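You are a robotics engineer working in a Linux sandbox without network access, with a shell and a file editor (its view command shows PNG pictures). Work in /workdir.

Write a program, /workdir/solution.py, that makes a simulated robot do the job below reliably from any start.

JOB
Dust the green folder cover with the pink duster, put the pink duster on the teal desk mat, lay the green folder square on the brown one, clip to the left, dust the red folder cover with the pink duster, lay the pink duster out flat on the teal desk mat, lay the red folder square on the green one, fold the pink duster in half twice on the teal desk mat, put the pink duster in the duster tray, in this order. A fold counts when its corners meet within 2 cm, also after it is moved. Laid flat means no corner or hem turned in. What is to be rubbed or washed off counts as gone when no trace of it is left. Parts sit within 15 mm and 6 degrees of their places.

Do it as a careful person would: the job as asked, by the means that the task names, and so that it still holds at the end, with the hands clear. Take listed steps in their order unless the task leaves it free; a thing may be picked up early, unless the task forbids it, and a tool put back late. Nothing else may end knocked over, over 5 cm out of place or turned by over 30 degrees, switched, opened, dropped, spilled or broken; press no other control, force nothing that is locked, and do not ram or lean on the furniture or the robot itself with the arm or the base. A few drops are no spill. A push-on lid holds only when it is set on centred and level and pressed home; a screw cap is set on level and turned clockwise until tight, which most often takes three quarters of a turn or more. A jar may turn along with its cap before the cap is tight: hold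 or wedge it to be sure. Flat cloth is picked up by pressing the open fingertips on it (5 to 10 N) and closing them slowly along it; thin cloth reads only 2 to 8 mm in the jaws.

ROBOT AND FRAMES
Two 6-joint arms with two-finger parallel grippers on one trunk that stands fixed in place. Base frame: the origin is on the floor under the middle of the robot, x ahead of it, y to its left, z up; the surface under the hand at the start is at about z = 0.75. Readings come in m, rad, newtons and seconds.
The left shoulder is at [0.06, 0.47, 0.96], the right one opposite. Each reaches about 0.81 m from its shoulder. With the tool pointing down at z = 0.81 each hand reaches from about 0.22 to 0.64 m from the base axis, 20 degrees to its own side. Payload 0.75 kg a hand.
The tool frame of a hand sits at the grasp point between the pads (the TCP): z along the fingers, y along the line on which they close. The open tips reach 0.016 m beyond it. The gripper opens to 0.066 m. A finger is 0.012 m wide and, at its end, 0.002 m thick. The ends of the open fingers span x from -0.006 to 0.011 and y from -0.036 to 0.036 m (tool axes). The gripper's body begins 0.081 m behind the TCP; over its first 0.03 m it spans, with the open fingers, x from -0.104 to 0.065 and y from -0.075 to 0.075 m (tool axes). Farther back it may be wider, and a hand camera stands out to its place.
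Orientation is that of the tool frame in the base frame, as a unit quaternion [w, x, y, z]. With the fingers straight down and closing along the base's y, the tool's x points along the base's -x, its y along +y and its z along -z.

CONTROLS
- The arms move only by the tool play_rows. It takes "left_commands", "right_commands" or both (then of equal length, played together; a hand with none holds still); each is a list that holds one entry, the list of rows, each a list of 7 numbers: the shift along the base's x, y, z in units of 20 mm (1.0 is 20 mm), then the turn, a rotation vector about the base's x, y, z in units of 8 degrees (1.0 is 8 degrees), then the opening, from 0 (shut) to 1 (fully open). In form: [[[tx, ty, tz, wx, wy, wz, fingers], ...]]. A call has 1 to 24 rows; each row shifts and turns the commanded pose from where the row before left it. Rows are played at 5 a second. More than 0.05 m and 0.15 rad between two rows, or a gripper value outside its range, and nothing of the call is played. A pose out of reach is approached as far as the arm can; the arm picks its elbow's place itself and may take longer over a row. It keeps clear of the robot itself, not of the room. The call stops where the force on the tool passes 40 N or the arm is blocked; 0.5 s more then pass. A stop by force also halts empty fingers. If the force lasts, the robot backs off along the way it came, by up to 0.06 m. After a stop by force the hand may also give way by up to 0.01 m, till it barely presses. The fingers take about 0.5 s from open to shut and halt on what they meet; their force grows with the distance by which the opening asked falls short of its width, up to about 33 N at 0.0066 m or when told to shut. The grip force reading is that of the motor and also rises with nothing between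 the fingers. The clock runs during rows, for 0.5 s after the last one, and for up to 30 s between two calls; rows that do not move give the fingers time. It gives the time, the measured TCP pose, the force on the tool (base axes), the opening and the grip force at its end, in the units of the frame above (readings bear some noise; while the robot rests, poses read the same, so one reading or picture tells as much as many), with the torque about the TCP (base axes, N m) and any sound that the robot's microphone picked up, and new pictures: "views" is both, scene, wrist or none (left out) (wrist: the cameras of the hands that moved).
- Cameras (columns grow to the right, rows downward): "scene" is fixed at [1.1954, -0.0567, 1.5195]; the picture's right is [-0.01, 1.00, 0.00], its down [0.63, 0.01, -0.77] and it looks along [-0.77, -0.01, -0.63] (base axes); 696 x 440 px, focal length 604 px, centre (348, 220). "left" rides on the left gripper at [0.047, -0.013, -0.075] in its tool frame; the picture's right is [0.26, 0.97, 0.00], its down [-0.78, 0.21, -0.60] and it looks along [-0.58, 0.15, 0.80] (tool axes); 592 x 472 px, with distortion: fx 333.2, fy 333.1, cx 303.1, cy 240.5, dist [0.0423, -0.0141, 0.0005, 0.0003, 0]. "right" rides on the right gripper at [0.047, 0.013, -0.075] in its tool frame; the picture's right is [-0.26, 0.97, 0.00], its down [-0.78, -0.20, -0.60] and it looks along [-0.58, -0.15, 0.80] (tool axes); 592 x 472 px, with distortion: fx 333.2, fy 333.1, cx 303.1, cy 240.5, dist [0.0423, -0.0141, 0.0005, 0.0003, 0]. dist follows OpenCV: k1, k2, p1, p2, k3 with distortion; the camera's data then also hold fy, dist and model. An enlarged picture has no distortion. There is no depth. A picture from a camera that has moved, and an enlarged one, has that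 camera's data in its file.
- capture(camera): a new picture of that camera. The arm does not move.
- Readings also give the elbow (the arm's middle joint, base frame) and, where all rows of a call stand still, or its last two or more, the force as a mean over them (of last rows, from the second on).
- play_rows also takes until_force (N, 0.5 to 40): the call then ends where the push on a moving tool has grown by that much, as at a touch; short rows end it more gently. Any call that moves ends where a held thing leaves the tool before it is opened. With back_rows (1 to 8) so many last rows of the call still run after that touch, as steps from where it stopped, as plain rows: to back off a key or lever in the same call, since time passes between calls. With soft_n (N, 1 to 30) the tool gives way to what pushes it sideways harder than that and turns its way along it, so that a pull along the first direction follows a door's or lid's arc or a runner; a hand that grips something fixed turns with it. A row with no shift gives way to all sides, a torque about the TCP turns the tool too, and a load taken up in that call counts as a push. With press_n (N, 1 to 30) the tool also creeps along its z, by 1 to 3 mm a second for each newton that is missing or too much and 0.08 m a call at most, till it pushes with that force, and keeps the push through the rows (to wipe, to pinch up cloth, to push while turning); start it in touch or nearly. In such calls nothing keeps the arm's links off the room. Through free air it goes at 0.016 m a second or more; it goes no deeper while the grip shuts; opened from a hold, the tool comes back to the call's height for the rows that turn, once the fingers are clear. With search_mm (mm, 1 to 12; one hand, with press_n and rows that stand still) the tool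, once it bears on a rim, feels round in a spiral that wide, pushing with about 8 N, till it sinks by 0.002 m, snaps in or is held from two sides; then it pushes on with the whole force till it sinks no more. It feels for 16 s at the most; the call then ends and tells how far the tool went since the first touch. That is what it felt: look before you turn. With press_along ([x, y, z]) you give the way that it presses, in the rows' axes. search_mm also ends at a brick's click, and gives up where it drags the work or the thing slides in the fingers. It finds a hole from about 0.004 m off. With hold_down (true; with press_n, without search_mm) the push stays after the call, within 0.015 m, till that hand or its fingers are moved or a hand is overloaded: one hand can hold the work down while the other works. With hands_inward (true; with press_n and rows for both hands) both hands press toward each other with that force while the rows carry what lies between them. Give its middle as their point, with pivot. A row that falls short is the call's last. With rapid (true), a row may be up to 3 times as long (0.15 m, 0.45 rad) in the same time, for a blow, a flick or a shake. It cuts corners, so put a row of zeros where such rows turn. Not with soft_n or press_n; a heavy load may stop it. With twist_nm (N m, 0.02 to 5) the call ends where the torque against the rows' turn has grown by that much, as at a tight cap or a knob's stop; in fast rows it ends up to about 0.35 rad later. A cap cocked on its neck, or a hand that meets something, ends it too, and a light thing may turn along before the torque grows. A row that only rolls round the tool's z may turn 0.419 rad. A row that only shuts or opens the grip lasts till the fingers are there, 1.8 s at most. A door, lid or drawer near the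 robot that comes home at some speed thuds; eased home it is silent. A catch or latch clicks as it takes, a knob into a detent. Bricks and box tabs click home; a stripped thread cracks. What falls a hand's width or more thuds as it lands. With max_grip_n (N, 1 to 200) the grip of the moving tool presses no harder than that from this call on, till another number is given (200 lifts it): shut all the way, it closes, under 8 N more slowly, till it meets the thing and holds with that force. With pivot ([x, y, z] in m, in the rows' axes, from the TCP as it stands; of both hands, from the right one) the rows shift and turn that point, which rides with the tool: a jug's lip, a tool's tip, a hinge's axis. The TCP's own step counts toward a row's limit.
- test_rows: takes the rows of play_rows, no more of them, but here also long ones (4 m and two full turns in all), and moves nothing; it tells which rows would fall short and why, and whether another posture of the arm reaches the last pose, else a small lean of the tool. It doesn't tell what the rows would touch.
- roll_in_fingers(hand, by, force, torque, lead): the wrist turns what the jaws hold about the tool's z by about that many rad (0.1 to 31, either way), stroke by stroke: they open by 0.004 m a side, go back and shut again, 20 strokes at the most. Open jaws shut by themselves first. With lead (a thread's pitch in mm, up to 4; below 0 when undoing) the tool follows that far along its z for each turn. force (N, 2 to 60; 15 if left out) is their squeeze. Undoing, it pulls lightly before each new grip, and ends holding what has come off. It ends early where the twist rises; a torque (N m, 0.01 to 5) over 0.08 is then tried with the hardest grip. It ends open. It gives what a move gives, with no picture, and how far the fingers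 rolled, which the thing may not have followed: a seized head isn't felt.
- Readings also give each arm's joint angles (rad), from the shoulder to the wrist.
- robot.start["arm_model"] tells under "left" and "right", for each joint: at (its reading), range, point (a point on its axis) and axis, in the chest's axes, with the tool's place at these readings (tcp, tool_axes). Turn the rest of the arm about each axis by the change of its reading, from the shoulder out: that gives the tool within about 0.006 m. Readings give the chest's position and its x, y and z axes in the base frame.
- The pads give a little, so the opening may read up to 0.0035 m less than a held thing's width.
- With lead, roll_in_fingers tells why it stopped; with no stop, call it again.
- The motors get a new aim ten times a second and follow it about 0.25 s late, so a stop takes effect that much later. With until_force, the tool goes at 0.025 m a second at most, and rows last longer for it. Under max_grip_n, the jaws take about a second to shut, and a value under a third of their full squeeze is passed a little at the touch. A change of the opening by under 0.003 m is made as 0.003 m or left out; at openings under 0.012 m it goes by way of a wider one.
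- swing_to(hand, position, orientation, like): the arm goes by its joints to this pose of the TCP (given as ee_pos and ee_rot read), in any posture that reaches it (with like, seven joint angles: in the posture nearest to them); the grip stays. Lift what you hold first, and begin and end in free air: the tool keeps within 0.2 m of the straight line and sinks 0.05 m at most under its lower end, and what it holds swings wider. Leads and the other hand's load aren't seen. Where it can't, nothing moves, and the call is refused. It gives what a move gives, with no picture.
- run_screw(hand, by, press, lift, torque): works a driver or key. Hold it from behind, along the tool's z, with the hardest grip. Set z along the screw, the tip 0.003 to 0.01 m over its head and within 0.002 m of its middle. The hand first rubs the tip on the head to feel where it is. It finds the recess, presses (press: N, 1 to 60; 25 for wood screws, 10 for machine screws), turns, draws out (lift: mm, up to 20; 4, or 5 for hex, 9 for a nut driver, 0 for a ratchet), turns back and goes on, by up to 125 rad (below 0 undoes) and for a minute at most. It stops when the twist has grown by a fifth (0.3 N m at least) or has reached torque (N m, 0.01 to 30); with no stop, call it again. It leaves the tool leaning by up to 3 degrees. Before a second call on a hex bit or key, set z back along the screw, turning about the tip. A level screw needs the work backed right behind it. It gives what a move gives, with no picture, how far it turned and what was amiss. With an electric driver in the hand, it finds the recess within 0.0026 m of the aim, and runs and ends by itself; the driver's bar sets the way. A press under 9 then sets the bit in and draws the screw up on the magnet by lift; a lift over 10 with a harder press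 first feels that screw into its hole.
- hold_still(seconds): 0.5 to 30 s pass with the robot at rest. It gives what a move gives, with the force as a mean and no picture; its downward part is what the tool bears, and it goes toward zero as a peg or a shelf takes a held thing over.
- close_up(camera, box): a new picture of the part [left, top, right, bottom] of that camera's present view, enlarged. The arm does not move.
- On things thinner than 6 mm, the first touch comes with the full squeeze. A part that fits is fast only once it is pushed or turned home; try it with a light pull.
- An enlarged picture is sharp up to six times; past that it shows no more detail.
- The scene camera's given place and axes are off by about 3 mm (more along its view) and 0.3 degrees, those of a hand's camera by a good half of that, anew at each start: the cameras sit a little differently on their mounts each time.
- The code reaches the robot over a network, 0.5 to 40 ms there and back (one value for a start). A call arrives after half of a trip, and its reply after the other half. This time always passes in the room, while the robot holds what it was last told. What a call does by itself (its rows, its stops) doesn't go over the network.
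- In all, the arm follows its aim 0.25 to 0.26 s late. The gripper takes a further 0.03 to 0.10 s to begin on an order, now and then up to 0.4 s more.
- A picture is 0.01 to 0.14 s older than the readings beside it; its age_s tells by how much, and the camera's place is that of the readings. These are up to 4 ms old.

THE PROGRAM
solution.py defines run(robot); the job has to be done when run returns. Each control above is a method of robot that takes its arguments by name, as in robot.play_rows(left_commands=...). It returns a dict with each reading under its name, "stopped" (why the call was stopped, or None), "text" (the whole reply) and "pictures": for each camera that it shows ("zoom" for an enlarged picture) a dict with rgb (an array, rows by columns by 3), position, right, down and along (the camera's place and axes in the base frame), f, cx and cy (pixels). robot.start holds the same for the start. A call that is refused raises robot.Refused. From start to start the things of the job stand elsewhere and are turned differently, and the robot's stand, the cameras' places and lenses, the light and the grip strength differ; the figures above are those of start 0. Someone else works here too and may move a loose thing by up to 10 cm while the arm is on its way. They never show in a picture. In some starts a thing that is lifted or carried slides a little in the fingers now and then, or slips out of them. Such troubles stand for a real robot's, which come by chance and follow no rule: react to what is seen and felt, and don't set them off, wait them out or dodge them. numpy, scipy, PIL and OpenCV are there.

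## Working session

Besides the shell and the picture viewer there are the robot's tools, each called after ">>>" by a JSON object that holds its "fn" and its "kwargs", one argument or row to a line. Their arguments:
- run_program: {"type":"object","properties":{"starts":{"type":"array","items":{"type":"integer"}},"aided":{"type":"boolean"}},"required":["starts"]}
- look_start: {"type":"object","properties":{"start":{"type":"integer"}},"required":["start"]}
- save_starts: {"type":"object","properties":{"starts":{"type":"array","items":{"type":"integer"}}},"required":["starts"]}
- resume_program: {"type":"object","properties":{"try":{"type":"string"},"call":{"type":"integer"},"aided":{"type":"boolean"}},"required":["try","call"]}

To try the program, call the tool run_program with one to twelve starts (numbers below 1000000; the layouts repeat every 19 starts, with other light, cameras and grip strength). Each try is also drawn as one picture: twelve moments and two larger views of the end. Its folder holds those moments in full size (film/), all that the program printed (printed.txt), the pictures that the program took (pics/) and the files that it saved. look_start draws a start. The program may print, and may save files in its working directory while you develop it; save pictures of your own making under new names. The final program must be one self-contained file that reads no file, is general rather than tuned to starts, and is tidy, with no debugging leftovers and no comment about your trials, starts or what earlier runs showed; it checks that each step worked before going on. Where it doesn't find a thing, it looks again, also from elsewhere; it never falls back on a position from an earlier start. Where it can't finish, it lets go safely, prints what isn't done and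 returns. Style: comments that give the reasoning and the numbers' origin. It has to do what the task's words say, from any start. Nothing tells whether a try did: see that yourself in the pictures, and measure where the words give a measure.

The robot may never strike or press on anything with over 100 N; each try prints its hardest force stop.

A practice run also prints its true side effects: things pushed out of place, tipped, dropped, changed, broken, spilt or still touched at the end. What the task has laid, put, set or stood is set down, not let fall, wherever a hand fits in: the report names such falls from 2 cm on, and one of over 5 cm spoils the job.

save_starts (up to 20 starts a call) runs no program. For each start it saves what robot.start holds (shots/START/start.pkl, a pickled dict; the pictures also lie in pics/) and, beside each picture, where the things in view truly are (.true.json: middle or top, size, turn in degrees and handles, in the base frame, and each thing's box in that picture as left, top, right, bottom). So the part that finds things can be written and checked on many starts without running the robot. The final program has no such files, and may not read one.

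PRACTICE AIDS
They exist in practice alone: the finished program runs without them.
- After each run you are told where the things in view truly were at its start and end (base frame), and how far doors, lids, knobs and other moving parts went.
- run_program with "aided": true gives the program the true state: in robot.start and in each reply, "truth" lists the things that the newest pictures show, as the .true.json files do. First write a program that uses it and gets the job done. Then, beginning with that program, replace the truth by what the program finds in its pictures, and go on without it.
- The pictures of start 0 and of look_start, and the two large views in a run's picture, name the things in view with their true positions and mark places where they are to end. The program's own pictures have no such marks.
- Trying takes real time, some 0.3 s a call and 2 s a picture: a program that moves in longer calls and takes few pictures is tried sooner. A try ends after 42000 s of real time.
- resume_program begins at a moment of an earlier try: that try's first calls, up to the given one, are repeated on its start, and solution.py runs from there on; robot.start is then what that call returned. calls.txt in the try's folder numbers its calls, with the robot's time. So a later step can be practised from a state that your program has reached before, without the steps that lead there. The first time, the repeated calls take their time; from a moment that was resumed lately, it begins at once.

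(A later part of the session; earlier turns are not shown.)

```bash
cd /workdir && sed -n 1,420p dev/m_job.py
```

```text
# ----------------------------------------------------------------------------- the desk

DUSTER_LENGTH, DUSTER_WIDTH = 0.270, 0.297      # along and across its stripes
SHAPES = {"teal": (MAT_SIZE, MAT_OUTLINE, 0.004), "pale": (TRAY_SIZE, TRAY_OUTLINE, 0.035)}
NAMES = {"teal": "desk mat", "pale": "tray"}
# The cover, which ends 22 mm short of the spine, as 10 by 6 patches of about 35 mm.
PATCHES = np.array([(u, v) for u in np.linspace(-0.164, 0.164, 10) for v in np.linspace(-0.093, 0.0775, 6)])


def level(v):
    return unit(v * vec(1, 1, 0))


def azimuth(v):
    return np.degrees(np.arctan2(v[1], v[0]))


def park(*hands):
    """Take empty hands up and back to their waiting places."""
    for hand in hands:
        hand.go_by(hand.upright)
    paths = [hand.path() for hand in hands]
    for path in paths:
        path.to(at_height(path.tip, max(path.tip[2], 0.90)))
        path.to(vec(np.clip(path.tip[0] - 0.08, 0.24, 0.40), (path.tip[1] + path.hand.park[1]) / 2, 1.0))
        path.to(path.hand.park, path.hand.park_rot, JAW)
    play(*paths)
    for hand in hands:
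        hand.settle()


def locate(view, colour, height, near=None, tilt_doubt=1e-4):
    """Pose of a rigid thing in one picture and the share of its outline that is seen.
    It is sought at the place given, or else all over the desk."""
    size, shape, thickness = SHAPES.get(colour, (FOLDER_SIZE, FOLDER_OUTLINE, FOLDER_THICKNESS))
    image = without_fingers(likeness(view, colour), view.hand)
    if near is None:
        pose, _ = search_pose(view, image, height, size, shape, thickness)
    else:
        pose, _ = fit_pose(view, image, Pose(*near.middle[:2], height, near.yaw), shape, thickness)
    if colour == "pale":
        image, thickness = lit_face(view, image, pose, size), 0.0
    elif colour != "teal":
        # A folder shows the edge of its top, except at the spine, which is coloured down to its foot.
        image, thickness = np.where(spine_zone(view, pose), image, lit_face(view, image, pose, size)), thickness * (shape[1][:, 1:2] > 0.9)
    pose, share = refine_pose(view, image, pose, shape, thickness, tilt_doubt)
    # Beyond the arms' reach there are other things of like colours.
    return pose, share * (pose.middle[0] < 0.70)


class Desk:
    """Finds the things of the job, with the scene camera and from the hands."""

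    def __init__(self, robot, left, right):
        self.robot, self.left, self.right = robot, left, right
        self.gain, self.whole, self.mat = 1.0, View(robot.start["pictures"]["scene"]), None

    def look(self):
        return View(self.robot.capture(camera="scene")["pictures"]["scene"], self.gain)

    def look_at(self, pose, half=0.22):
        box = self.whole.box([pose.at(u, v) for u in (-half, half) for v in (-half, half)])
        return View(self.robot.close_up(camera="scene", box=box)["pictures"]["zoom"], self.gain)

    def from_scene(self, colour, height, near):
        pose, share = (near, 0.0) if near is None else locate(self.look_at(near), colour, height, near)
        if share < 0.75:
            found, _ = locate(self.look(), colour, height)
            pose, share = max(locate(self.look_at(found), colour, height, found), (pose, share), key=lambda entry: entry[1])
        return pose, share

    def from_hand(self, colour, height, near):
        """From this far behind and above, a folder lies clear of the fingers in the hand's picture. The hand's
        turn is some degrees off there, which the mat's outline in the same picture puts right."""
        hand, side = (self.left, 1) if near.middle[1] > 0.05 else (self.right, -1)
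        play(hand.path().to(vec(max(near.middle[0] - 0.22, 0.16), near.middle[1] - side * 0.09, 1.13), pointing(0, 5), JAW), views="wrist")
        view, tcp = hand.view(), hand.tcp
        park(hand)
        if self.mat and colour != "teal":
            rotation, shift, support = fit_camera_to_mat(view, self.mat, tcp, (0.004, 0.06))
            view = view.corrected(rotation, tcp, shift) if support >= 20 else view
        return max((locate(view, colour, height, guess, 0.006) for guess in (near, None)), key=lambda entry: entry[1])

    def find(self, colour, height, near=None):
        """The pose of the thing of that colour whose top is at that height. Where the scene camera does not
        show it well, a free hand looks: first where the thing is expected, then all along the desk."""
        looks = [(self.from_scene, near, 0.6)]
        if not (self.left.holding or self.right.holding):
            places = [near] * (near is not None) + [Pose(0.47, y, height, 0) for y in (0.25, -0.12, -0.5)]
            looks += [(self.from_hand, place, 0.5) for place in places]
        for look, place, enough in looks + [(self.from_scene, near, 0.38)]:
            pose, share = look(colour, height, place)
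            note_find(self, look.__name__, colour, pose, share) #D
            if share > enough:
                return pose
        raise Failed(f"the {NAMES.get(colour, colour + ' folder')} was not found")

    def find_mat(self):
        first = self.mat is None
        self.mat = self.find("teal", MAT_TOP, self.mat)
        if first:
            self.gain = colour_gain(self.look_at(self.mat), self.mat)

    def has_moved(self, colour, pose):
        """Whether a thing, which a hand may now partly hide, has left the pose."""
        now, share = locate(self.look_at(pose), colour, pose.middle[2], pose)
        note("# moved?", colour, mm(now.middle - pose.middle), round(share, 2)) #D
        return share < 0.2 or np.linalg.norm(now.middle - pose.middle) > 0.008

    def follow(self, colour, pose, least=0.012):
        """The pose of a thing that is now partly covered: the one given, unless it is clearly seen
        at least that far from it."""
        if self.has_moved(colour, pose):
            now, share = self.from_scene(colour, pose.middle[2], pose)
            note_find(self, "follow", colour, now, share) #D
            if share > 0.33 and least < np.linalg.norm(now.middle - pose.middle) < 0.13:
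                return now
        return pose

    def protrusion(self, colour, pose):
        """Where a covered folder shows most beyond its outline at that pose: the point of its edge, the
        outward direction and how far. The brown one is judged by its spine alone, as wood is brown too."""
        view = self.look_at(pose)
        image, worst = likeness(view, colour), (pose.middle, pose.left, 0.0)
        stations, normals = silhouette(view, pose, outline(FOLDER_CORNERS, 0.04), 0.0)
        for outward in [pose.left] if colour == "brown" else [pose.left, -pose.left, pose.ahead, -pose.ahead]:
            points = stations[normals @ outward > 0.99]
            offsets, clarities = np.transpose([find_hem(view, image, point, outward, 0.06, FOLDER_THICKNESS) for point in points])
            offsets = offsets * (clarities > 0.35) * (offsets > 0)
            # Weighting by the offsets picks the middle of a shifted side, and the end of a turned one.
            weights = offsets / (offsets.sum() + 1e-9)
            if np.count_nonzero(offsets) > 1 and weights @ offsets > worst[2]:
                worst = weights @ (points + np.outer(offsets, outward)), outward, weights @ offsets
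        return worst

    def greyness(self, colour, cover):
        """For each patch of a cover, its weakest colour channel over its strongest; NaN where it is hidden.
        Dust adds 0.1 to 0.2, and the camera's grain up to 0.01."""
        view = self.look_at(cover)
        keep("cover", view, dict(cover=cover.__dict__)) #D
        spots = Plan(Pose(0, 0, 0, 0), -0.010, 0.0101, -0.010, 0.0101, 0.002).points.reshape(-1, 3)
        points = cover.middle + (np.c_[PATCHES, np.zeros(len(PATCHES))][:, None] + spots) @ cover.axes.T
        colours = np.array([np.median(view.sample(view.rgb[..., channel], points), axis=1) for channel in range(3)])
        seen = np.median(view.sample(likeness(view, colour), points), axis=1) > 0.3
        return np.where(seen, colours.min(0) / (colours.max(0) + 1e-6), np.nan)

    def duster_outline(self):
        """Corners of the duster's silhouette: near left, near right, far right, far left.
        Also the share of the area between them that the cloth fills."""
        mat = self.mat
        view = self.look_at(mat, 0.30)
        image, plan = likeness(view, "pale"), Plan(mat.moved(0, 0, z=CLOTH_TOP - MAT_TOP), -0.3, 0.3, -0.32, 0.32, 0.002)
        labels, count = ndimage.label(ndimage.binary_opening(view.sample(image, plan.points) > 0.5, iterations=2))
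        on_mat = (np.abs(plan.local[..., :2]) < vec(*MAT_SIZE) / 2).all(-1)
        weight = np.bincount(labels.ravel(), (np.nan_to_num(view.sample(likeness(view, "pink"), plan.points)) + on_mat).ravel())
        if not count or weight[1:].max() < 800:
            raise Failed("the duster is not on the mat")
        points = plan.points[labels == 1 + weight[1:].argmax()]
        angle = np.radians((cv2.minAreaRect(np.float32(points[:, :2]))[2] + 45) % 90 - 45)
        ahead, left = turn(Z, angle).T[:2]
        corners = []
        for u, v in ((-1, 1), (-1, -1), (1, -1), (1, 1)):
            rough = points[(points @ (u * ahead + v * left)).argmax()]
            fine = find_corner(view, image, rough, u * ahead, v * left, reach=0.015)
            corners.append(rough if fine is None else fine)
        corners = np.array(corners)
        return corners, len(points) * plan.cell**2 / (cv2.contourArea(np.float32(corners[:, :2])) + 1e-6)

    def strip_corner(self, guess, first, second):
        """A corner of the silhouette of the duster folded once, which is two layers high."""
        view = self.look_at(Pose(*guess, 0), 0.10)
        return find_corner(view, likeness(view, "pale"), at_height(guess, MAT_TOP + 0.012), first, second, 0.011)


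def shortfall(corners):
    """By how much the shortest side or diagonal falls short of that of the duster lying flat."""
    diagonal = np.hypot(DUSTER_LENGTH, DUSTER_WIDTH)
    flat = {(0, 1): DUSTER_WIDTH, (2, 3): DUSTER_WIDTH, (1, 2): DUSTER_LENGTH, (0, 3): DUSTER_LENGTH, (0, 2): diagonal, (1, 3): diagonal}
    return max(length - np.linalg.norm(corners[a] - corners[b]) for (a, b), length in flat.items())


# ----------------------------------------------------------------------------- the duster

INSET = 0.020                   # the corners are held this far in from the side hems
SPAN = DUSTER_WIDTH - 2 * INSET
BITE = 0.023                    # how much of a single hem goes into the jaws
GRIP_FORCE = 28                 # N; with no force given, the jaws stall on cloth at 3 to 6 N
# The top layer of the first fold comes to lie inside the second one, which pushes its ends out by 19 mm in all
# (pi times the cloth's thickness). Laid this far to the right, it stands out as much at either end.
TOP_SHIFT = 0.012
MIDWAY = 0.065                  # from the hems of the duster folded once to its middle


class Bite:
    """A pinch at an edge of the duster: one finger stands on the mat outside the edge, the other on the
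    cloth. Closing turns the edge up between the jaws, which then hold it by its faces."""

    def __init__(self, hand, edge, inward, yaw, depth, gap, lean, roll=0.0):
        self.hand, self.inward, self.opening, self.landed = hand, inward, depth + gap, None
        half_rise = self.opening / 2 * np.sin(np.radians(lean))
        self.tip = at_height(edge + inward * (depth - self.opening / 2), MAT_TOP + half_rise + 0.001)
        rot = turn(inward, np.radians(roll)) @ pointing(yaw, lean, azimuth(inward))
        # Any further lean that the reach needs is about the closing line, so that both tips stay down.
        self.rot = hand.within_reach(self.tip + 0.02 * Z, rot, rot[:, 1], 0.013)
        if self.rot[2, 2] > -0.68:
            self.rot = hand.within_reach(self.tip, hand.within_reach(self.tip, rot, margin=-0.01), rot[:, 1], 0.01)


def hover(bites, back=0.0):
    paths = [b.hand.path().to(b.tip - back + vec(-0.02, 0, 0.19), b.rot, JAW).to(b.tip - back + 0.11 * Z, b.rot, step=0.025) for b in bites]
    play(*paths, views="wrist")


def pinch(bites, press, follow=0.0):
    """Carry out the bites and lift a little. follow is how far the hand is sent inward as it closes, in half
    openings: a little over 1, as the arm gives, keeps the inner finger still, so that it drags no layer along."""
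    play(*[b.hand.path().to(b.tip + 0.05 * Z, b.rot, b.opening, step=0.025) for b in bites])
    log("low", bites, wrist=True) #D
    steer(*[(b.hand, b.tip + 0.022 * Z, b.rot) for b in bites])
    steer(*[(b.hand, b.tip + 0.003 * Z, b.rot) for b in bites], step=0.008)
    for bite in bites:
        bite.landed = bite.hand.tip
    log("down", bites) #D
    paths = [b.hand.path().to(rows=4).by(b.inward * follow * b.opening / 2, grip=0, rows=4).to(rows=3) for b in bites]
    play(*paths, press_n=press, press_along=[0, 0, -1], max_grip_n=GRIP_FORCE)
    log("shut", bites) #D
    for bite in bites:
        # The push has left the aim about 8 mm under the tips, wherever it was before.
        bite.hand.aim = at_height(bite.hand.aim, bite.hand.tip[2] - 0.008)
    play(*[b.hand.path().to(b.hand.tip + 0.045 * Z + 0.012 * b.inward, step=0.015) for b in bites], views="wrist")
    log("lifted", bites) #D


def let_go(hands, outward, opening):
    """Open so that the inner finger stays put and the turned-up edge falls flat, then rise."""
    for hand in hands:
        hand.holding = False
    play(*[hand.path().by(outward * opening / 2, grip=opening, rows=4).by(0.09 * Z, step=0.025) for hand in hands])


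def put_back(bites):
    steer(*[(b.hand, at_height(b.hand.tip - 0.012 * b.inward, b.tip[2] + 0.010), b.rot) for b in bites])
    let_go([b.hand for b in bites], -bites[0].inward, bites[0].opening)
    park(*[b.hand for b in bites])


class Duster:
    """Everything that is done with the duster."""

    def __init__(self, desk):
        self.desk = desk
        self.left, self.right = self.hands = desk.left, desk.right
        self.held = {}          # for each hand on the hem, its orientation with the hem along y
        self.dusty = {}         # for each cover, its greyness before it was wiped
        self.packet = None      # the corner where the folded duster's hems meet, and the way from there to its fold
        self.reached_tray = False

    def calibrate(self, hand, new_posture=False):
        """Correct the hand's readings by where its camera sees the mat's outline."""
        doubt = (0.004, 0.06) if new_posture or not hand.calibrated else (0.002, 0.015)
        rotation, shift, support = fit_camera_to_mat(hand.view(), self.desk.mat, hand.tcp, doubt)
        note("# cal", hand.side, support, mm(shift), np.degrees(Rotation.from_matrix(rotation).as_rotvec()).round(1)) #D
        if support >= 25:
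            hand.correct(rotation, shift)
            hand.upright = hand.bearings
            if not hand.calibrated:
                hand.calibrated, hand.gain = True, colour_gain(hand.view(), self.desk.mat)

    def corner_bites(self, corners, depth, lean):
        left = level(corners[0] - corners[1])
        ahead = np.cross(left, Z)
        # With the tips nearer than 0.245 m the hands' bodies would meet; leaning apart gains 3.8 mm a degree.
        roll = np.clip((0.245 + 2 * INSET - np.linalg.norm(corners[0] - corners[1])) / 0.0038, 0, 30)
        return [Bite(hand, corner - side * INSET * left, ahead, azimuth(ahead) - side * 90, depth, 0.009, lean, -side * roll)
                for hand, corner, side in zip(self.hands, corners, (1, -1))]

    def corners_from_hands(self, guesses, reach):
        """The left and right near corners of the cloth on the mat, each as the hand over it sees it."""
        left = level(guesses[0] - guesses[1])
        views = [hand.view() for hand in self.hands]
        return [find_corner(view, likeness(view, "pale"), guess, -np.cross(left, Z), side * left, reach=reach)
                for view, guess, side in zip(views, guesses, (1, -1))]

    def take_near_corners(self):
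        """Take the duster by its two near corners, one in each hand. Where it lies folded once, the hands
        lean less, so that the outer fingers pass over the lower layer and take the top one alone."""
        for attempt in range(6):
            self.desk.find_mat()
            corners, _ = self.desk.duster_outline()
            note_corners("scene", corners, range(4)) #D
            if np.linalg.norm(corners[0] - corners[1]) < 0.17:
                raise Failed("the duster lies too bunched for two hands")
            doubled = max(np.linalg.norm(corners[:2] - corners[:1:-1], axis=1)) < 0.7 * DUSTER_LENGTH
            lean = 5 - attempt % 3 * 2 if doubled else 9
            hover(self.corner_bites(corners, BITE, lean))
            if self.desk.has_moved("teal", self.desk.mat) and attempt < 2:
                park(*self.hands)
                continue
            for hand in self.hands:
                self.calibrate(hand)
            seen = self.corners_from_hands(corners, 0.02)
            note_corners("wrist", seen, (0, 1)) #D
            if attempt < 2 and all(corner is None for corner in seen):
                park(*self.hands)
                continue
            near_left, near_right = (old if new is None else new for old, new in zip(corners, seen))
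            near_left = near_left - doubled * TOP_SHIFT * level(near_left - near_right)
            bites = self.corner_bites([near_left, near_right], BITE + 0.002 * (attempt % 3), lean)
            pinch(bites, 6 + attempt / 2)
            if all(EMPTY < hand.width < (0.0036 if doubled else JAW) for hand in self.hands):
                for bite in bites:
                    bite.hand.holding = True
                    self.held[bite.hand] = turn(Z, -np.radians(azimuth(bite.inward))) @ bite.rot
                return
            put_back(bites)
        raise Failed("the duster's corners could not be picked up")

    def hem_ends(self, hem):
        """The hands' places for the held hem to lie taut across that pose."""
        return [(hand, hem.at(0, side * (SPAN / 2 + 0.002), 0.003), hem.axes @ self.held[hand])
                for hand, side in zip(self.hands, (1, -1))]

    def lay_down(self):
        """The free hem lands first; the hands come back and down on an arc that keeps the cloth taut and
        drags it by 2 cm, so that no hem stays turned under."""
        mat = self.desk.mat
        ends, ahead, length = self.hem_ends(Pose(*mat.at(-0.145 + BITE, 0), mat.yaw)), mat.ahead, DUSTER_LENGTH - BITE
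        travel(ends, [ahead * (length + 0.032) + Z * (length + 0.05)], 0.04)
        arc = [(1.0, 1.0), (0.46, 0.69), (0.18, 0.37), (0.04, 0.145)]
        travel(ends, [ahead * (length + 0.032) + Z * (length + 0.025)] + [ahead * (out * length + 0.012) + Z * up * length for out, up in arc])
        steer(*[(hand, tip + 0.008 * Z, rot) for hand, tip, rot in ends])
        let_go(self.hands, -ahead, BITE + 0.009)
        park(*self.hands)

    def lay_by_corner(self, hand):
        """Lay down the duster that hangs from one hand only: drawn along the mat's diagonal, it opens out."""
        mat, side = self.desk.mat, 1 if hand is self.left else -1
        end, rot = mat.at(-0.145 + BITE, side * SPAN / 2), mat.axes @ self.held[hand]
        inward = level(mat.at(DUSTER_LENGTH, -side * DUSTER_WIDTH) - mat.middle)
        travel([(hand, end, rot)], [inward * out + Z * up for out, up in ((0.22, 0.38), (0.22, 0.32), (0.08, 0.20), (0.01, 0.08), (0.0, 0.03))], 0.03)
        steer((hand, end + 0.011 * Z, rot))
        let_go([hand], -mat.ahead, BITE + 0.009)
        park(hand)

    def set_down(self):
        """Lay the duster on the mat, by as many corners as are still in the fingers."""
        for hand in self.hands:
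            hand.holding &= hand.width > EMPTY
        holders = [hand for hand in self.hands if hand.holding]
        if holders:
            play(*[hand.path().to(at_height(hand.aim, max(hand.aim[2], 0.95)), step=0.03) for hand in self.hands])
        if len(holders) == 2:
            self.lay_down()
        elif holders:
            park(*[hand for hand in self.hands if not hand.holding])
            self.lay_by_corner(*holders)

    def lies_flat(self):
        corners, filled = self.desk.duster_outline()
        note_corners(f"laid short={shortfall(corners) * 1000:.0f} filled={filled:.2f}", corners, range(4)) #D
        # The least that can turn in, a corner's tip, shortens a diagonal by 19 mm.
        return shortfall(corners) < 0.014 and filled > 0.95

    def lay_flat(self):
        for _ in range(4):
            if not self.left.holding:
                self.take_near_corners()
            self.lay_down()
            if self.lies_flat():
                return
        raise Failed("the duster does not lie flat")

    # -- dusting

    # The fingertip keeps to this part of a cover, where the folder is supported and cannot tip.
    # The cloth under it cleans about 4 cm to each side, given some 7 cm of rubbing.
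    WIPE_LOW, WIPE_HIGH = vec(-0.154, -0.081), vec(0.154, 0.077)

    def whole_cover(self):
        """Strokes over all of a cover: lanes, then round the rim, with a scrub at each corner."""
        (near, right), (far, left) = self.WIPE_LOW, self.WIPE_HIGH
        lanes = [[(near, v), (far, v)][::(-1) ** (i + 1)] for i, v in enumerate(np.linspace(left, right, 7))]
        rim = [vec(near, right), vec(far, right), vec(far, left), vec(near, left), vec(near, right)]
        return lanes + [self.scrub(corner) for corner in rim]

    def scrub(self, spot):
        """Twice round a small square that holds the spot."""
        middle = np.clip(spot, self.WIPE_LOW + 0.02, self.WIPE_HIGH - 0.02)
        out = 0.02 * np.sign(middle)
        return [middle + out * signs for signs in [(1, 1), (-1, 1), (1, -1)] * 2 + [(1, 1)]]

    def hold_aside(self):
        """Hang the duster over the robot's stand, where it hides nothing from the scene camera."""
        travel([(hand, hand.aim, hand.aim_rot) for hand in self.hands], [0.10 * Z], 0.03)
        travel(self.hem_ends(Pose(0.38, 0, 1.12, 0)), [0 * Z, vec(-0.20, 0, 0.04)], 0.04)

    def rub_along(self, tips, step=MAX_SHIFT):
        """The left hand goes through these places. The right one keeps its corner, so that the duster can be
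        spread again, and trails behind it, leaning away, with the hem as slack as its reach allows."""
        paths = [hand.path() for hand in self.hands]
        for tip in tips:
            home = at_height(SHOULDER[RIGHT] - tip, 0)
            trailing = tip + np.clip(np.linalg.norm(home) - 0.785, 0.212, 0.245) * unit(home) + 0.07 * Z
            trailing[0] = max(trailing[0], 0.24)
            in_step((paths[0], tip, pointing(-90)), (paths[1], trailing, pointing(90, 35, 60)), step=step)
        play(*paths)

    def rub(self, cover, strokes, force, has_moved):
        """Carry out the strokes while the cover stays put; returns those that remain.
        The arm gives 1 mm for each newton, and its true height is some millimetres off, differently from
        place to place. So the push that is read after each stroke corrects the heights around its end.
        The joints' friction holds the hand up while it goes down or outward, and down while it comes back;
        it reads as 3, 1.5 and -4 N."""
        self.rub_along([cover.at(-0.10, 0.03, 0.26), cover.at(-0.10, 0.03, 0.20), cover.at(0, 0.03, 0.06), cover.at(0.03, 0.03, 0.025)], 0.04)
        if has_moved():
            return strokes
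        here, corrections = vec(0.05, 0.03), []
        self.rub_along([cover.at(*here, -0.002)], 0.012)
```

```bash
cd /workdir && sed -n 420,800p dev/m_job.py
```

```text
        self.rub_along([cover.at(*here, -0.002)], 0.012)
        touch = np.clip(0.0009 * (self.left.force[2] - 3 - force), -0.006, 0.012)

        def height(spot):
            return touch + np.clip(sum(change * np.exp(-((spot - at)**2).sum() / 0.2**2) for at, change in corrections), -0.009, 0.006)

        for index, stroke in enumerate(strokes):
            for _ in range(3):
                tips = []
                for there in np.array(stroke):
                    way = cover.at(*there) - cover.at(*here)
                    outward = level(cover.at(*here) - SHOULDER[LEFT]) @ way / (np.linalg.norm(way) + 1e-9)
                    tips += [cover.at(*spot, height(spot) - 0.002 * outward) for spot in (here, there)]
                    here = there
                self.rub_along(tips)
                push = self.left.force[2] + 1.25 - 2.75 * outward
                note("# push", index, round(push, 1), round(height(here) * 1000, 1)) #D
                corrections.append((here, np.clip(0.0005 * (push - force), -0.003, 0.003)))
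                if push > 1.5:
                    break
            if has_moved():
                return strokes[index:]
        return []

    def wipe(self, colour, cover, strokes, force):
        """Carry out the strokes, wherever the cover is moved to meanwhile; returns where it then lies."""
        watchful = True
        for _ in range(5):
            strokes = self.rub(cover, strokes, force, lambda: watchful and self.desk.has_moved(colour, cover))
            self.hold_aside()
            was, cover = cover, self.desk.find(colour, cover.middle[2], cover)
            log("wiped", at=cover) #D
            if not strokes:
                return cover
            # A false alarm comes of the arms hiding the cover from the camera, and would come again.
            watchful = np.linalg.norm(cover.middle - was.middle) > 0.005
        raise Failed(f"the {colour} folder does not stay put")

    def dust(self, colour, height):
        """Wipe all of the cover twice with 5 N, a third of what would drag the folder along. A patch is clean
        when it has lost its dust and another wipe takes nothing more off; the others are scrubbed, harder."""
        cover = self.desk.find(colour, height)
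        if not self.left.holding:
            self.take_near_corners()
        self.hold_aside()
        cover = self.desk.find(colour, height, cover)
        dusty = self.dusty.setdefault(colour, self.desk.greyness(colour, cover))
        cover = self.wipe(colour, cover, self.whole_cover(), 5)
        grey, strokes = self.desk.greyness(colour, cover), self.whole_cover()
        for again in range(5):
            cover = self.wipe(colour, cover, strokes, 5 + 0.7 * again)
            before, grey = grey, self.desk.greyness(colour, cover)
            note_dust(dusty, before, grey) #D
            # Under a glint the dust hardly shows; two scrubs that change nothing settle that.
            left_over = (before - grey > 0.015) | (dusty - grey < 0.05) & (again < 2)
            if not left_over.any():
                break
            strokes = [self.scrub(spot) for spot in PATCHES[left_over]]
        if np.mean(dusty - grey < 0.05) > 0.25:
            raise Failed(f"dust is left on the {colour} cover")

    # -- folding

    def first_fold(self):
        """Hang the duster from its near hem, lay its free half down going outward, and come back over it.
        Returns the near corners of the strip."""
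        self.take_near_corners()
        # The right hand takes the strip's left end next. The farther left the mat lies,
        # the more that end is shifted and turned toward it.
        mat, length = self.desk.mat, DUSTER_LENGTH - BITE
        far = ramp(mat.middle[1], -0.19, -0.11)
        hem = Pose(*mat.at(-0.118 + 0.022 * far, np.clip(-0.16 - mat.middle[1], -0.03, 0.03) - 0.012 * far), mat.yaw + np.radians(18) * far)
        ends = self.hem_ends(hem)

        def go(way, step=0.025, **options):
            travel(ends, [hem.ahead * out + Z * up for out, up in way], step, **options)

        travel([(hand, hand.aim, hand.aim_rot) for hand in self.hands], [0.10 * Z], 0.035)
        go([(0.02, length + 0.07), (-0.04, length + 0.06)], 0.035)
        go([(-0.04, length + 0.025), (0, length), (0.54 * length, 0.72 * length), (0.78 * length, 0.44 * length), (0.82 * length, 0.32 * length)])
        go([(0.55 * length, 0.4 * length), (BITE + 0.04, 0.075), (BITE + 0.008, 0.045)], views="wrist")
        guesses = [hem.at(-0.023, side * DUSTER_WIDTH / 2, CLOTH_TOP - MAT_TOP) for side in (1, -1)]
        corners = self.corners_from_hands(guesses, 0.035)
        note_corners("bottom", corners, (3, 2)) #D
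        for k, (hand, side) in enumerate(zip(self.hands, (1, -1))):
            if corners[k] is None and corners[1 - k] is not None:
                # A hand that leans for reach may have its corner out of view, but sees the hem farther in.
                view, corner = hand.view(), corners[1 - k] + side * DUSTER_WIDTH * hem.left
                offset, clarity = find_hem(view, likeness(view, "pale"), corner - side * 0.05 * hem.left, -hem.ahead, 0.025, 0.006)
                corners[k] = corner - hem.ahead * offset * (clarity > 0.35)
                note_corners("derived", corners, (3, 2), False) #D
        if any(corner is None for corner in corners) or abs(np.linalg.norm(corners[0] - corners[1]) - DUSTER_WIDTH) > 0.02:
            raise Failed("the duster's lower half does not lie flat")
        # Let go, the hem that is turned up in the jaws falls outward, to 10 mm less than the bite's depth.
        across = level(corners[0] - corners[1])
        middle = (corners[0] + corners[1]) / 2 + np.cross(across, Z) * (BITE - 0.010) - across * TOP_SHIFT
        goals = [(hand, at_height(middle + side * across * SPAN / 2, MAT_TOP + 0.013), rot) for (hand, _, rot), side in zip(ends, (1, -1))]
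        steer(*[(hand, tip + 0.012 * Z, rot) for hand, tip, rot in goals])
        steer(*goals, step=0.008)
        log("placed", [Goal(*g[:2]) for g in goals]) #D
        let_go(self.hands, -hem.ahead, BITE + 0.009)
        log("fold1", wrist=self.hands) #D
        park(*self.hands)
        return corners

    def second_fold(self, corners):
        """Take the strip's left end, both layers, and lay it on the right end; corners are those of the lower layer.
        Returns the place of the four corners and the direction from them to the new fold."""
        hand, across = self.right, level(corners[0] - corners[1])
        ahead = np.cross(across, Z)
        # The scene camera sees the right end some millimetres off, but tells well how far it moves from here on.
        before = self.desk.strip_corner(corners[1] - across * TOP_SHIFT / 2, -ahead, -across)
        note_corners("strip", [before, before], (1, 2)) #D
        if before is None:
            raise Failed("the folded duster is not where it was laid")
        # With this depth and lean, the outer fingertip is 10 mm below the inner one and gets under both layers.
        depth, lean, end = 0.036, 16, corners[0] + ahead * MIDWAY
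        bite = Bite(hand, end, -across, azimuth(ahead), depth, 0.006, lean)
        # The strip is dragged left, which straightens it and brings the fold within easy reach of the left hand.
        drag = max(min(-0.175, self.desk.mat.middle[1] + 0.022) - corners[1][1], 0.03)
        # The hand swings over with the cloth, until it leans 22 degrees the other way.
        halfway, rot = (turn(ahead, np.radians(lean + beyond)) @ bite.rot for beyond in (10, 22))
        # The hand's readings are off by up to 6 degrees more or less in the two postures. With cloth in the jaws
        # its camera sees too little, so it takes its bearings for laying down beforehand.
        over = at_height(corners[1] + across * (drag + 0.027), 0.895)
        play(hand.path().to(over + 0.08 * across + 0.05 * Z, halfway, JAW).to(over, rot, step=0.025), views="wrist")
        self.calibrate(hand, True)
        log("rehearse", wrist=[hand]) #D
        laying = hand.bearings
        hover([bite], 0.04 * X)
        self.calibrate(hand, True)
        view = hand.view()
        offset, clarity = find_hem(view, likeness(view, "pale"), end, across, 0.020, 0.006)
        note("# hem", round(offset * 1000, 1), round(clarity, 2)) #D
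        log("look2", wrist=[hand]) #D
        bite = Bite(hand, end + across * offset * (clarity > 0.35), -across, azimuth(ahead), depth, 0.006, lean)
        pinch([bite], 7, 1.8)
        # Two layers read 3.8 to 6.5 mm in the jaws, the top one alone 3.4 mm at most, and a doubled edge 9 mm.
        if not 0.0035 < hand.width < 0.0075:
            put_back([bite])
            raise Failed("the folded duster's end did not come up whole")
        hand.holding = True
        play(hand.path().to(bite.tip + across * (drag - 0.043) + 0.13 * Z, halfway, step=0.025))
        hand.go_by(laying)
        moved = across * (drag - 0.006)
        after = self.desk.strip_corner(before + moved, -ahead, -across)
        if after is not None:
            # Dragged lengthwise the strip keeps near its line; an edge far off that is the hand's, in front of it.
            off = at_height(after - before - moved, 0)
            moved = moved + off - ahead * (off @ ahead) * (abs(off @ ahead) > 0.018)
        corner = at_height(corners[1] + moved, MAT_TOP + 0.012)
        note_corners("dragged", [corner, corners[1] + across * drag], (2, 2)) #D
        # Let go, the hems fall outward, to 8 mm less than the depth that the bite has truly had.
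        off = bite.landed - bite.tip
        to_tip = ahead * (MIDWAY + off @ ahead + 0.002) + across * (depth - off @ across - 0.008) + 0.012 * Z
        return self.lay_over(corner, across, to_tip, rot), across

    def lay_over(self, corner, across, to_tip, rot):
        """Lay the end in the right hand on the strip's other end, with the fingertips that far from its near corner.
        Returns where that corner was seen to be."""
        hand, ahead = self.right, np.cross(across, Z)
        # From a little nearer to the robot, the hand's camera sees the corner beside the cloth that hangs from it.
        back, upright = ahead * min(0.02 + 0.06 * rot[:, 2] @ ahead, 0.035), across * 0.11 + 0.11 * Z
        travel([(hand, corner + to_tip, rot)], [upright, across * 0.02 + 0.07 * Z - back], views="wrist")
        view = hand.view()
        image = likeness(view, "pale")
        for outward, inset, reach in ((-across, ahead * 0.035, 0.034), (-ahead, across * 0.014, 0.025), (-across, ahead * 0.025, 0.010)):
            offset, clarity = find_hem(view, image, corner + inset, outward, reach, 0.011)
            corner = corner + outward * offset * (clarity > 0.6)
            note("# hem2", round(offset * 1000, 1), round(clarity, 2)) #D
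        log("over2", wrist=[hand]) #D
        note_corners("target", [corner, corner], (2, 1), False) #D
        # That look has skewed the fold, which would later pull the top askew; so the fold is rolled anew.
        end = corner + to_tip
        travel([(hand, end, rot)], [upright, across * 0.04 + 0.075 * Z, across * 0.022 + 0.036 * Z])
        steer((hand, end + 0.012 * Z, rot))
        steer((hand, end, rot), step=0.008)
        log("placed", [Goal(hand, end)]) #D
        let_go([hand], -across + 0.4 * Z, 0.048)
        return corner

    def top_corner(self, corner, across):
        """The outermost corner of the packet's upper two layers. They end in a white stripe, and the lower two in a pink one."""
        hand, ahead = self.right, np.cross(across, Z)
        for back in (0.02, 0.05):
            play(hand.path().to(at_height(corner - back * ahead + 0.02 * across, 0.85 + back), pointing(azimuth(ahead)), JAW), views="wrist")
            self.calibrate(hand, True)
            view = hand.view()
            pale = likeness(view, "pale")
            # A hem that hangs over is tinged by the layers under it, but then it is also the packet's outline.
            for image in (pale - likeness(view, "pink"), pale):
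                seen = find_corner(view, image, at_height(corner, MAT_TOP + 0.018), -ahead, -across, 0.0)
                if seen is not None:
                    inspect(self, hand, corner, across, seen) #D
                    return seen
        raise Failed("the duster's corners do not meet")

    def nudge(self, corner, across, shift):
        """Draw the packet's top along by that much, with both open fingertips resting on it."""
        hand, ahead = self.right, np.cross(across, Z)
        rot = pointing(azimuth(ahead) + 90)
        start = at_height(corner + ahead * 0.07 + across * 0.035 - shift / 2, MAT_TOP + 0.024)
        play(hand.path().to(start + 0.05 * Z, rot, JAW, step=0.035))
        steer((hand, start + 0.012 * Z, rot))
        steer((hand, start - 0.010 * Z, rot), step=0.008)
        end = hand.tip + shift
        for _ in range(2):
            steer((hand, at_height(end, hand.tip[2]), rot), step=0.004)
        log("nudging", [Goal(hand, end)]) #D
        play(hand.path().to(hand.tip + 0.03 * Z, step=0.01).by(0.05 * Z))

    def even_up(self, corner, across):
        """Check that the corners meet, and draw the top over if they do not. As that is less exact than
        laying it, and the check is good to 4 mm, a packet that may be within the 20 mm is left alone."""
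        ahead = np.cross(across, Z)
        for attempt in range(3):
            off = at_height(self.top_corner(corner, across) - corner + 0.0015 * ahead - 0.0025 * across, 0)
            # Lying true, the corners span 3 by 8 mm, as the inner layers stand out.
            gap = np.hypot(abs(off @ ahead) + 0.003, abs(off @ across) + 0.008)
            note("# gap seen", round(gap * 1000)) #D
            if gap < (0.022, 0.022, 0.028)[attempt]:
                return
            if attempt < 2:
                self.nudge(corner, across, -off)
        raise Failed("the duster's corners do not meet")

    def fold_twice(self):
        if not self.lies_flat():
            self.lay_flat()
        self.packet = self.second_fold(self.first_fold())
        self.even_up(*self.packet)
        park(self.right)
        log("fold2") #D

    # -- putting it away

    def bite_at_fold(self, fold, across):
        """The left hand's bite on the packet's fold, and its lean. Where it has to reach far, it leans along the
        packet rather than forward, which over the tray would straighten its wrist so that it cannot be steered."""
        ahead = np.cross(across, Z)
        for lean in range(16, 27, 2):
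            bite = Bite(self.left, fold, -across, azimuth(ahead), 0.042, 0.008, lean)
            if bite.rot[:, 2] @ ahead < 0.2:
                break
        return bite, lean

    def take_packet(self):
        """Take the packet by its fold; returns the bite and its lean."""
        corner, across = self.packet
        hand, ahead = self.left, np.cross(across, Z)
        fold = at_height(corner + ahead * MIDWAY + across * DUSTER_WIDTH / 2, MAT_TOP + 0.014)
        for _ in range(4):
            bite, _ = self.bite_at_fold(fold, across)
            # A hand that leans forward for reach keeps the fold in view by staying back as much.
            hover([bite], ahead * (0.015 + 0.10 * bite.rot[:, 2] @ ahead))
            self.calibrate(hand, True)
            view = hand.view()
            offset, clarity = find_hem(view, likeness(view, "pale"), fold, across, 0.03, 0.0)
            note("# spine", round(offset * 1000), round(clarity, 2)) #D
            log("spine", wrist=[hand]) #D
            if clarity < 0.35:
                raise Failed("the folded duster is not where it was laid")
            fold = fold + offset * across
            bite, lean = self.bite_at_fold(fold, across)
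            pinch([bite], 6, 1.4)
            # All four layers read 8.5 mm or more.
            if hand.width > 0.006:
                hand.holding = True
                return bite, lean
            put_back([bite])
        raise Failed("the folded duster could not be picked up")

    def is_in(self, tray, views):
        """Whether the tray's middle shows the duster, of which two thirds are pink, in any of the views."""
        middle = Plan(tray.moved(0, 0, z=-0.009), -0.07, 0.07, -0.05, 0.05, 0.004).points
        pink = [np.nan_to_num(view.sample(likeness(view, "pink"), middle)).mean() for view in views]
        note("# pink", np.round(pink, 2)) #D
        return max(pink) > 0.15

    def into_tray(self, near):
        """Draw the packet over the tray's wall. It stays nearly flat all the way; hung up, its layers would fan out."""
        hand, (_, across) = self.left, self.packet
        tray = self.desk.find("pale", TRAY_TOP, near)
        if self.reached_tray and self.is_in(tray, [self.desk.look_at(tray)]):
            return
        bite, lean = self.take_packet()
        tray = self.desk.follow("pale", tray)
        # The packet goes as straight as the tray's length allows, with its fold 45 mm above the wall.
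        station = np.clip(tray.local(bite.tip)[0], -0.04, 0.04)
        rot = turn(Z, tray.yaw - np.radians(azimuth(across) - 90)) @ bite.rot
        path = hand.path().to(at_height(hand.tip + 0.02 * across, TRAY_TOP + 0.055), step=0.02)
        play(path.to(tray.at(station, -0.12, 0.045), rot, step=0.025))
        log("wall", at=tray, cloth=True) #D
        # Drawn along the tray's floor with the hand low and leaning by 32 degrees, the layers pull straight again.
        rot = turn(tray.ahead, np.radians(lean - 32)) @ rot
        play(hand.path().to(tray.at(station, -0.05, 0.035), step=0.015).to(tray.at(station, -0.008, 0.010), rot, step=0.012))
        log("in1", at=tray, cloth=True) #D
        for left in (0.010, 0.046):
            steer((hand, tray.at(station, left, -0.008), rot), step=0.010)
        self.reached_tray = True
        log("in", at=tray, cloth=True) #D
        let_go([hand], tray.left + 0.6 * Z, 0.030)
        log("let", at=tray, cloth=True, wrist=[hand]) #D
        from_above = hand.view()
        park(hand)
        log("end", at=tray, cloth=True) #D
        if not self.is_in(tray, [from_above, self.desk.look_at(tray)]):
            raise Failed("the duster is not in the tray")


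# ----------------------------------------------------------------------------- the folders

SLOPE, CARRY_SLOPE, SKEW = np.radians(35), np.radians(20), np.radians(8)
FOLDER_BITE = 0.045     # a folder's weight prises a weak grip open unless it is some 35 mm deep in the jaws
OVERHANG = 0.062        # a folder is set down this far to the right, which leaves the lower finger 2 cm of room


def tab_grip(folder, share, station=-0.015):
    """Tip, orientation and snug opening of the right hand on a folder's tab. At share 0 the folder lies flat
    and the hand slopes, so that its body clears the desk. Toward share 1 the folder is raised about its
    spine and the hand flattens until the jaws lie along it. The hand is skewed a little for reach."""
    raised, slope = share * CARRY_SLOPE, SLOPE + share * (CARRY_SLOPE - SLOPE)
    spine = folder.at(station, FOLDER_SIZE[1] / 2, -FOLDER_THICKNESS)
    edge = spine + turn(folder.ahead, -raised) @ (Z * FOLDER_THICKNESS / 2 - folder.left * (FOLDER_SIZE[1] + TAB))
    wedge, sloped = FOLDER_BITE * np.tan(slope - raised), turn(folder.ahead, -slope)
    tip = edge + sloped @ (FOLDER_BITE * (folder.left + np.tan(SKEW) * folder.ahead) + Z * wedge / 2)
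    return tip, sloped @ folder.axes @ turn(Z, -SKEW) @ pointing(0, 90, 90), FOLDER_THICKNESS + wedge


def upper_side(rot):
    """The direction from the lower finger to the upper one."""
    return rot[:, 1] * np.sign(rot[2, 1])


def to_right(folder, distance):
    return Pose(*folder.at(0, -distance), folder.yaw)


def push(hand, point, direction, distance, rot, opening, covered=0.0):
    """Push a folder by that point of its top edge with the fingertips. They first feel how high its top is,
    or that of what covers it, so that they keep to the upper half of its edge and off what lies beneath."""
    top = point + direction * 0.07 + covered * Z
    # With its wrist within 0.2 m of its shoulder the hand would meet its own arm, so there it leans away.
    outward = at_height(point - direction * 0.030 - SHOULDER[hand.side], 0)
    rot = turn(np.cross(Z, unit(outward)), max(0.2 - np.linalg.norm(outward), 0) / (HAND + TIP)) @ rot
    play(hand.path().to(top + 0.11 * Z, rot, opening).to(top + 0.035 * Z, rot, step=0.025))
    steer((hand, top + 0.016 * Z, rot))
    steer((hand, top + 0.006 * Z, rot), step=0.008)
    feel_down(hand, 0.004, 3, 8)
    point = point + Z * (np.clip(hand.tip[2] - top[2], -0.007, 0.007) - 0.006)
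    start = point - direction * 0.030
    play(hand.path().to(top + 0.04 * Z, step=0.025).to(at_height(start, top[2] + 0.034), step=0.025))
    steer((hand, start + 0.014 * Z, rot))
    steer((hand, start + 0.003 * Z + 0.008 * direction, rot), step=0.008)
    # The finger's side is 7 mm from its middle.
    steer((hand, point - direction * 0.011, rot), step=0.010)
    if distance > 0.012:
        # Most of the way in one go: creeping along, a folder catches on the hinge seam of the one beneath.
        steer((hand, point + direction * (distance - 0.011), rot), step=0.025)
    steer((hand, point + direction * (distance - 0.007), rot), step=0.010)
    play(hand.path().by(-direction * 0.03 + 0.01 * Z, step=0.015).by(0.11 * Z))


class Folders:
    """Takes the folders off the tray and lays them on the stack."""

    def __init__(self, desk):
        self.desk, self.left, self.right = desk, desk.left, desk.right
        self.stack_top = self.tray = self.taken_from = None
        self.sloping = None                         # the right hand's bearings at a folder's tab
        self.slid = {"green": 0.0, "red": 0.0}      # how far each has been pushed out over what it lies on
        self.tray_drawn = self.dropped = False
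        self.missed = {"green": 0, "red": 0}        # how often the jaws have not got it whole

    def push_spine(self, colour, folder, distance, hold_tray):
        """Push the folder to the right; returns where it then lies. The tray is light and goes along with
        the red folder, which lies right on it, unless the right hand's lower fingertip stands against its wall."""
        _, rot, _ = tab_grip(folder, 0)
        pusher = pointing(np.degrees(folder.yaw) - 90)
        paths = [self.left.path().to(folder.at(-0.05, 0.15, 0.20), pusher, JAW)]
        wall = folder.at(-0.04, self.slid[colour] - FOLDER_SIZE[1] / 2 - TAB, -FOLDER_THICKNESS - 0.025)
```

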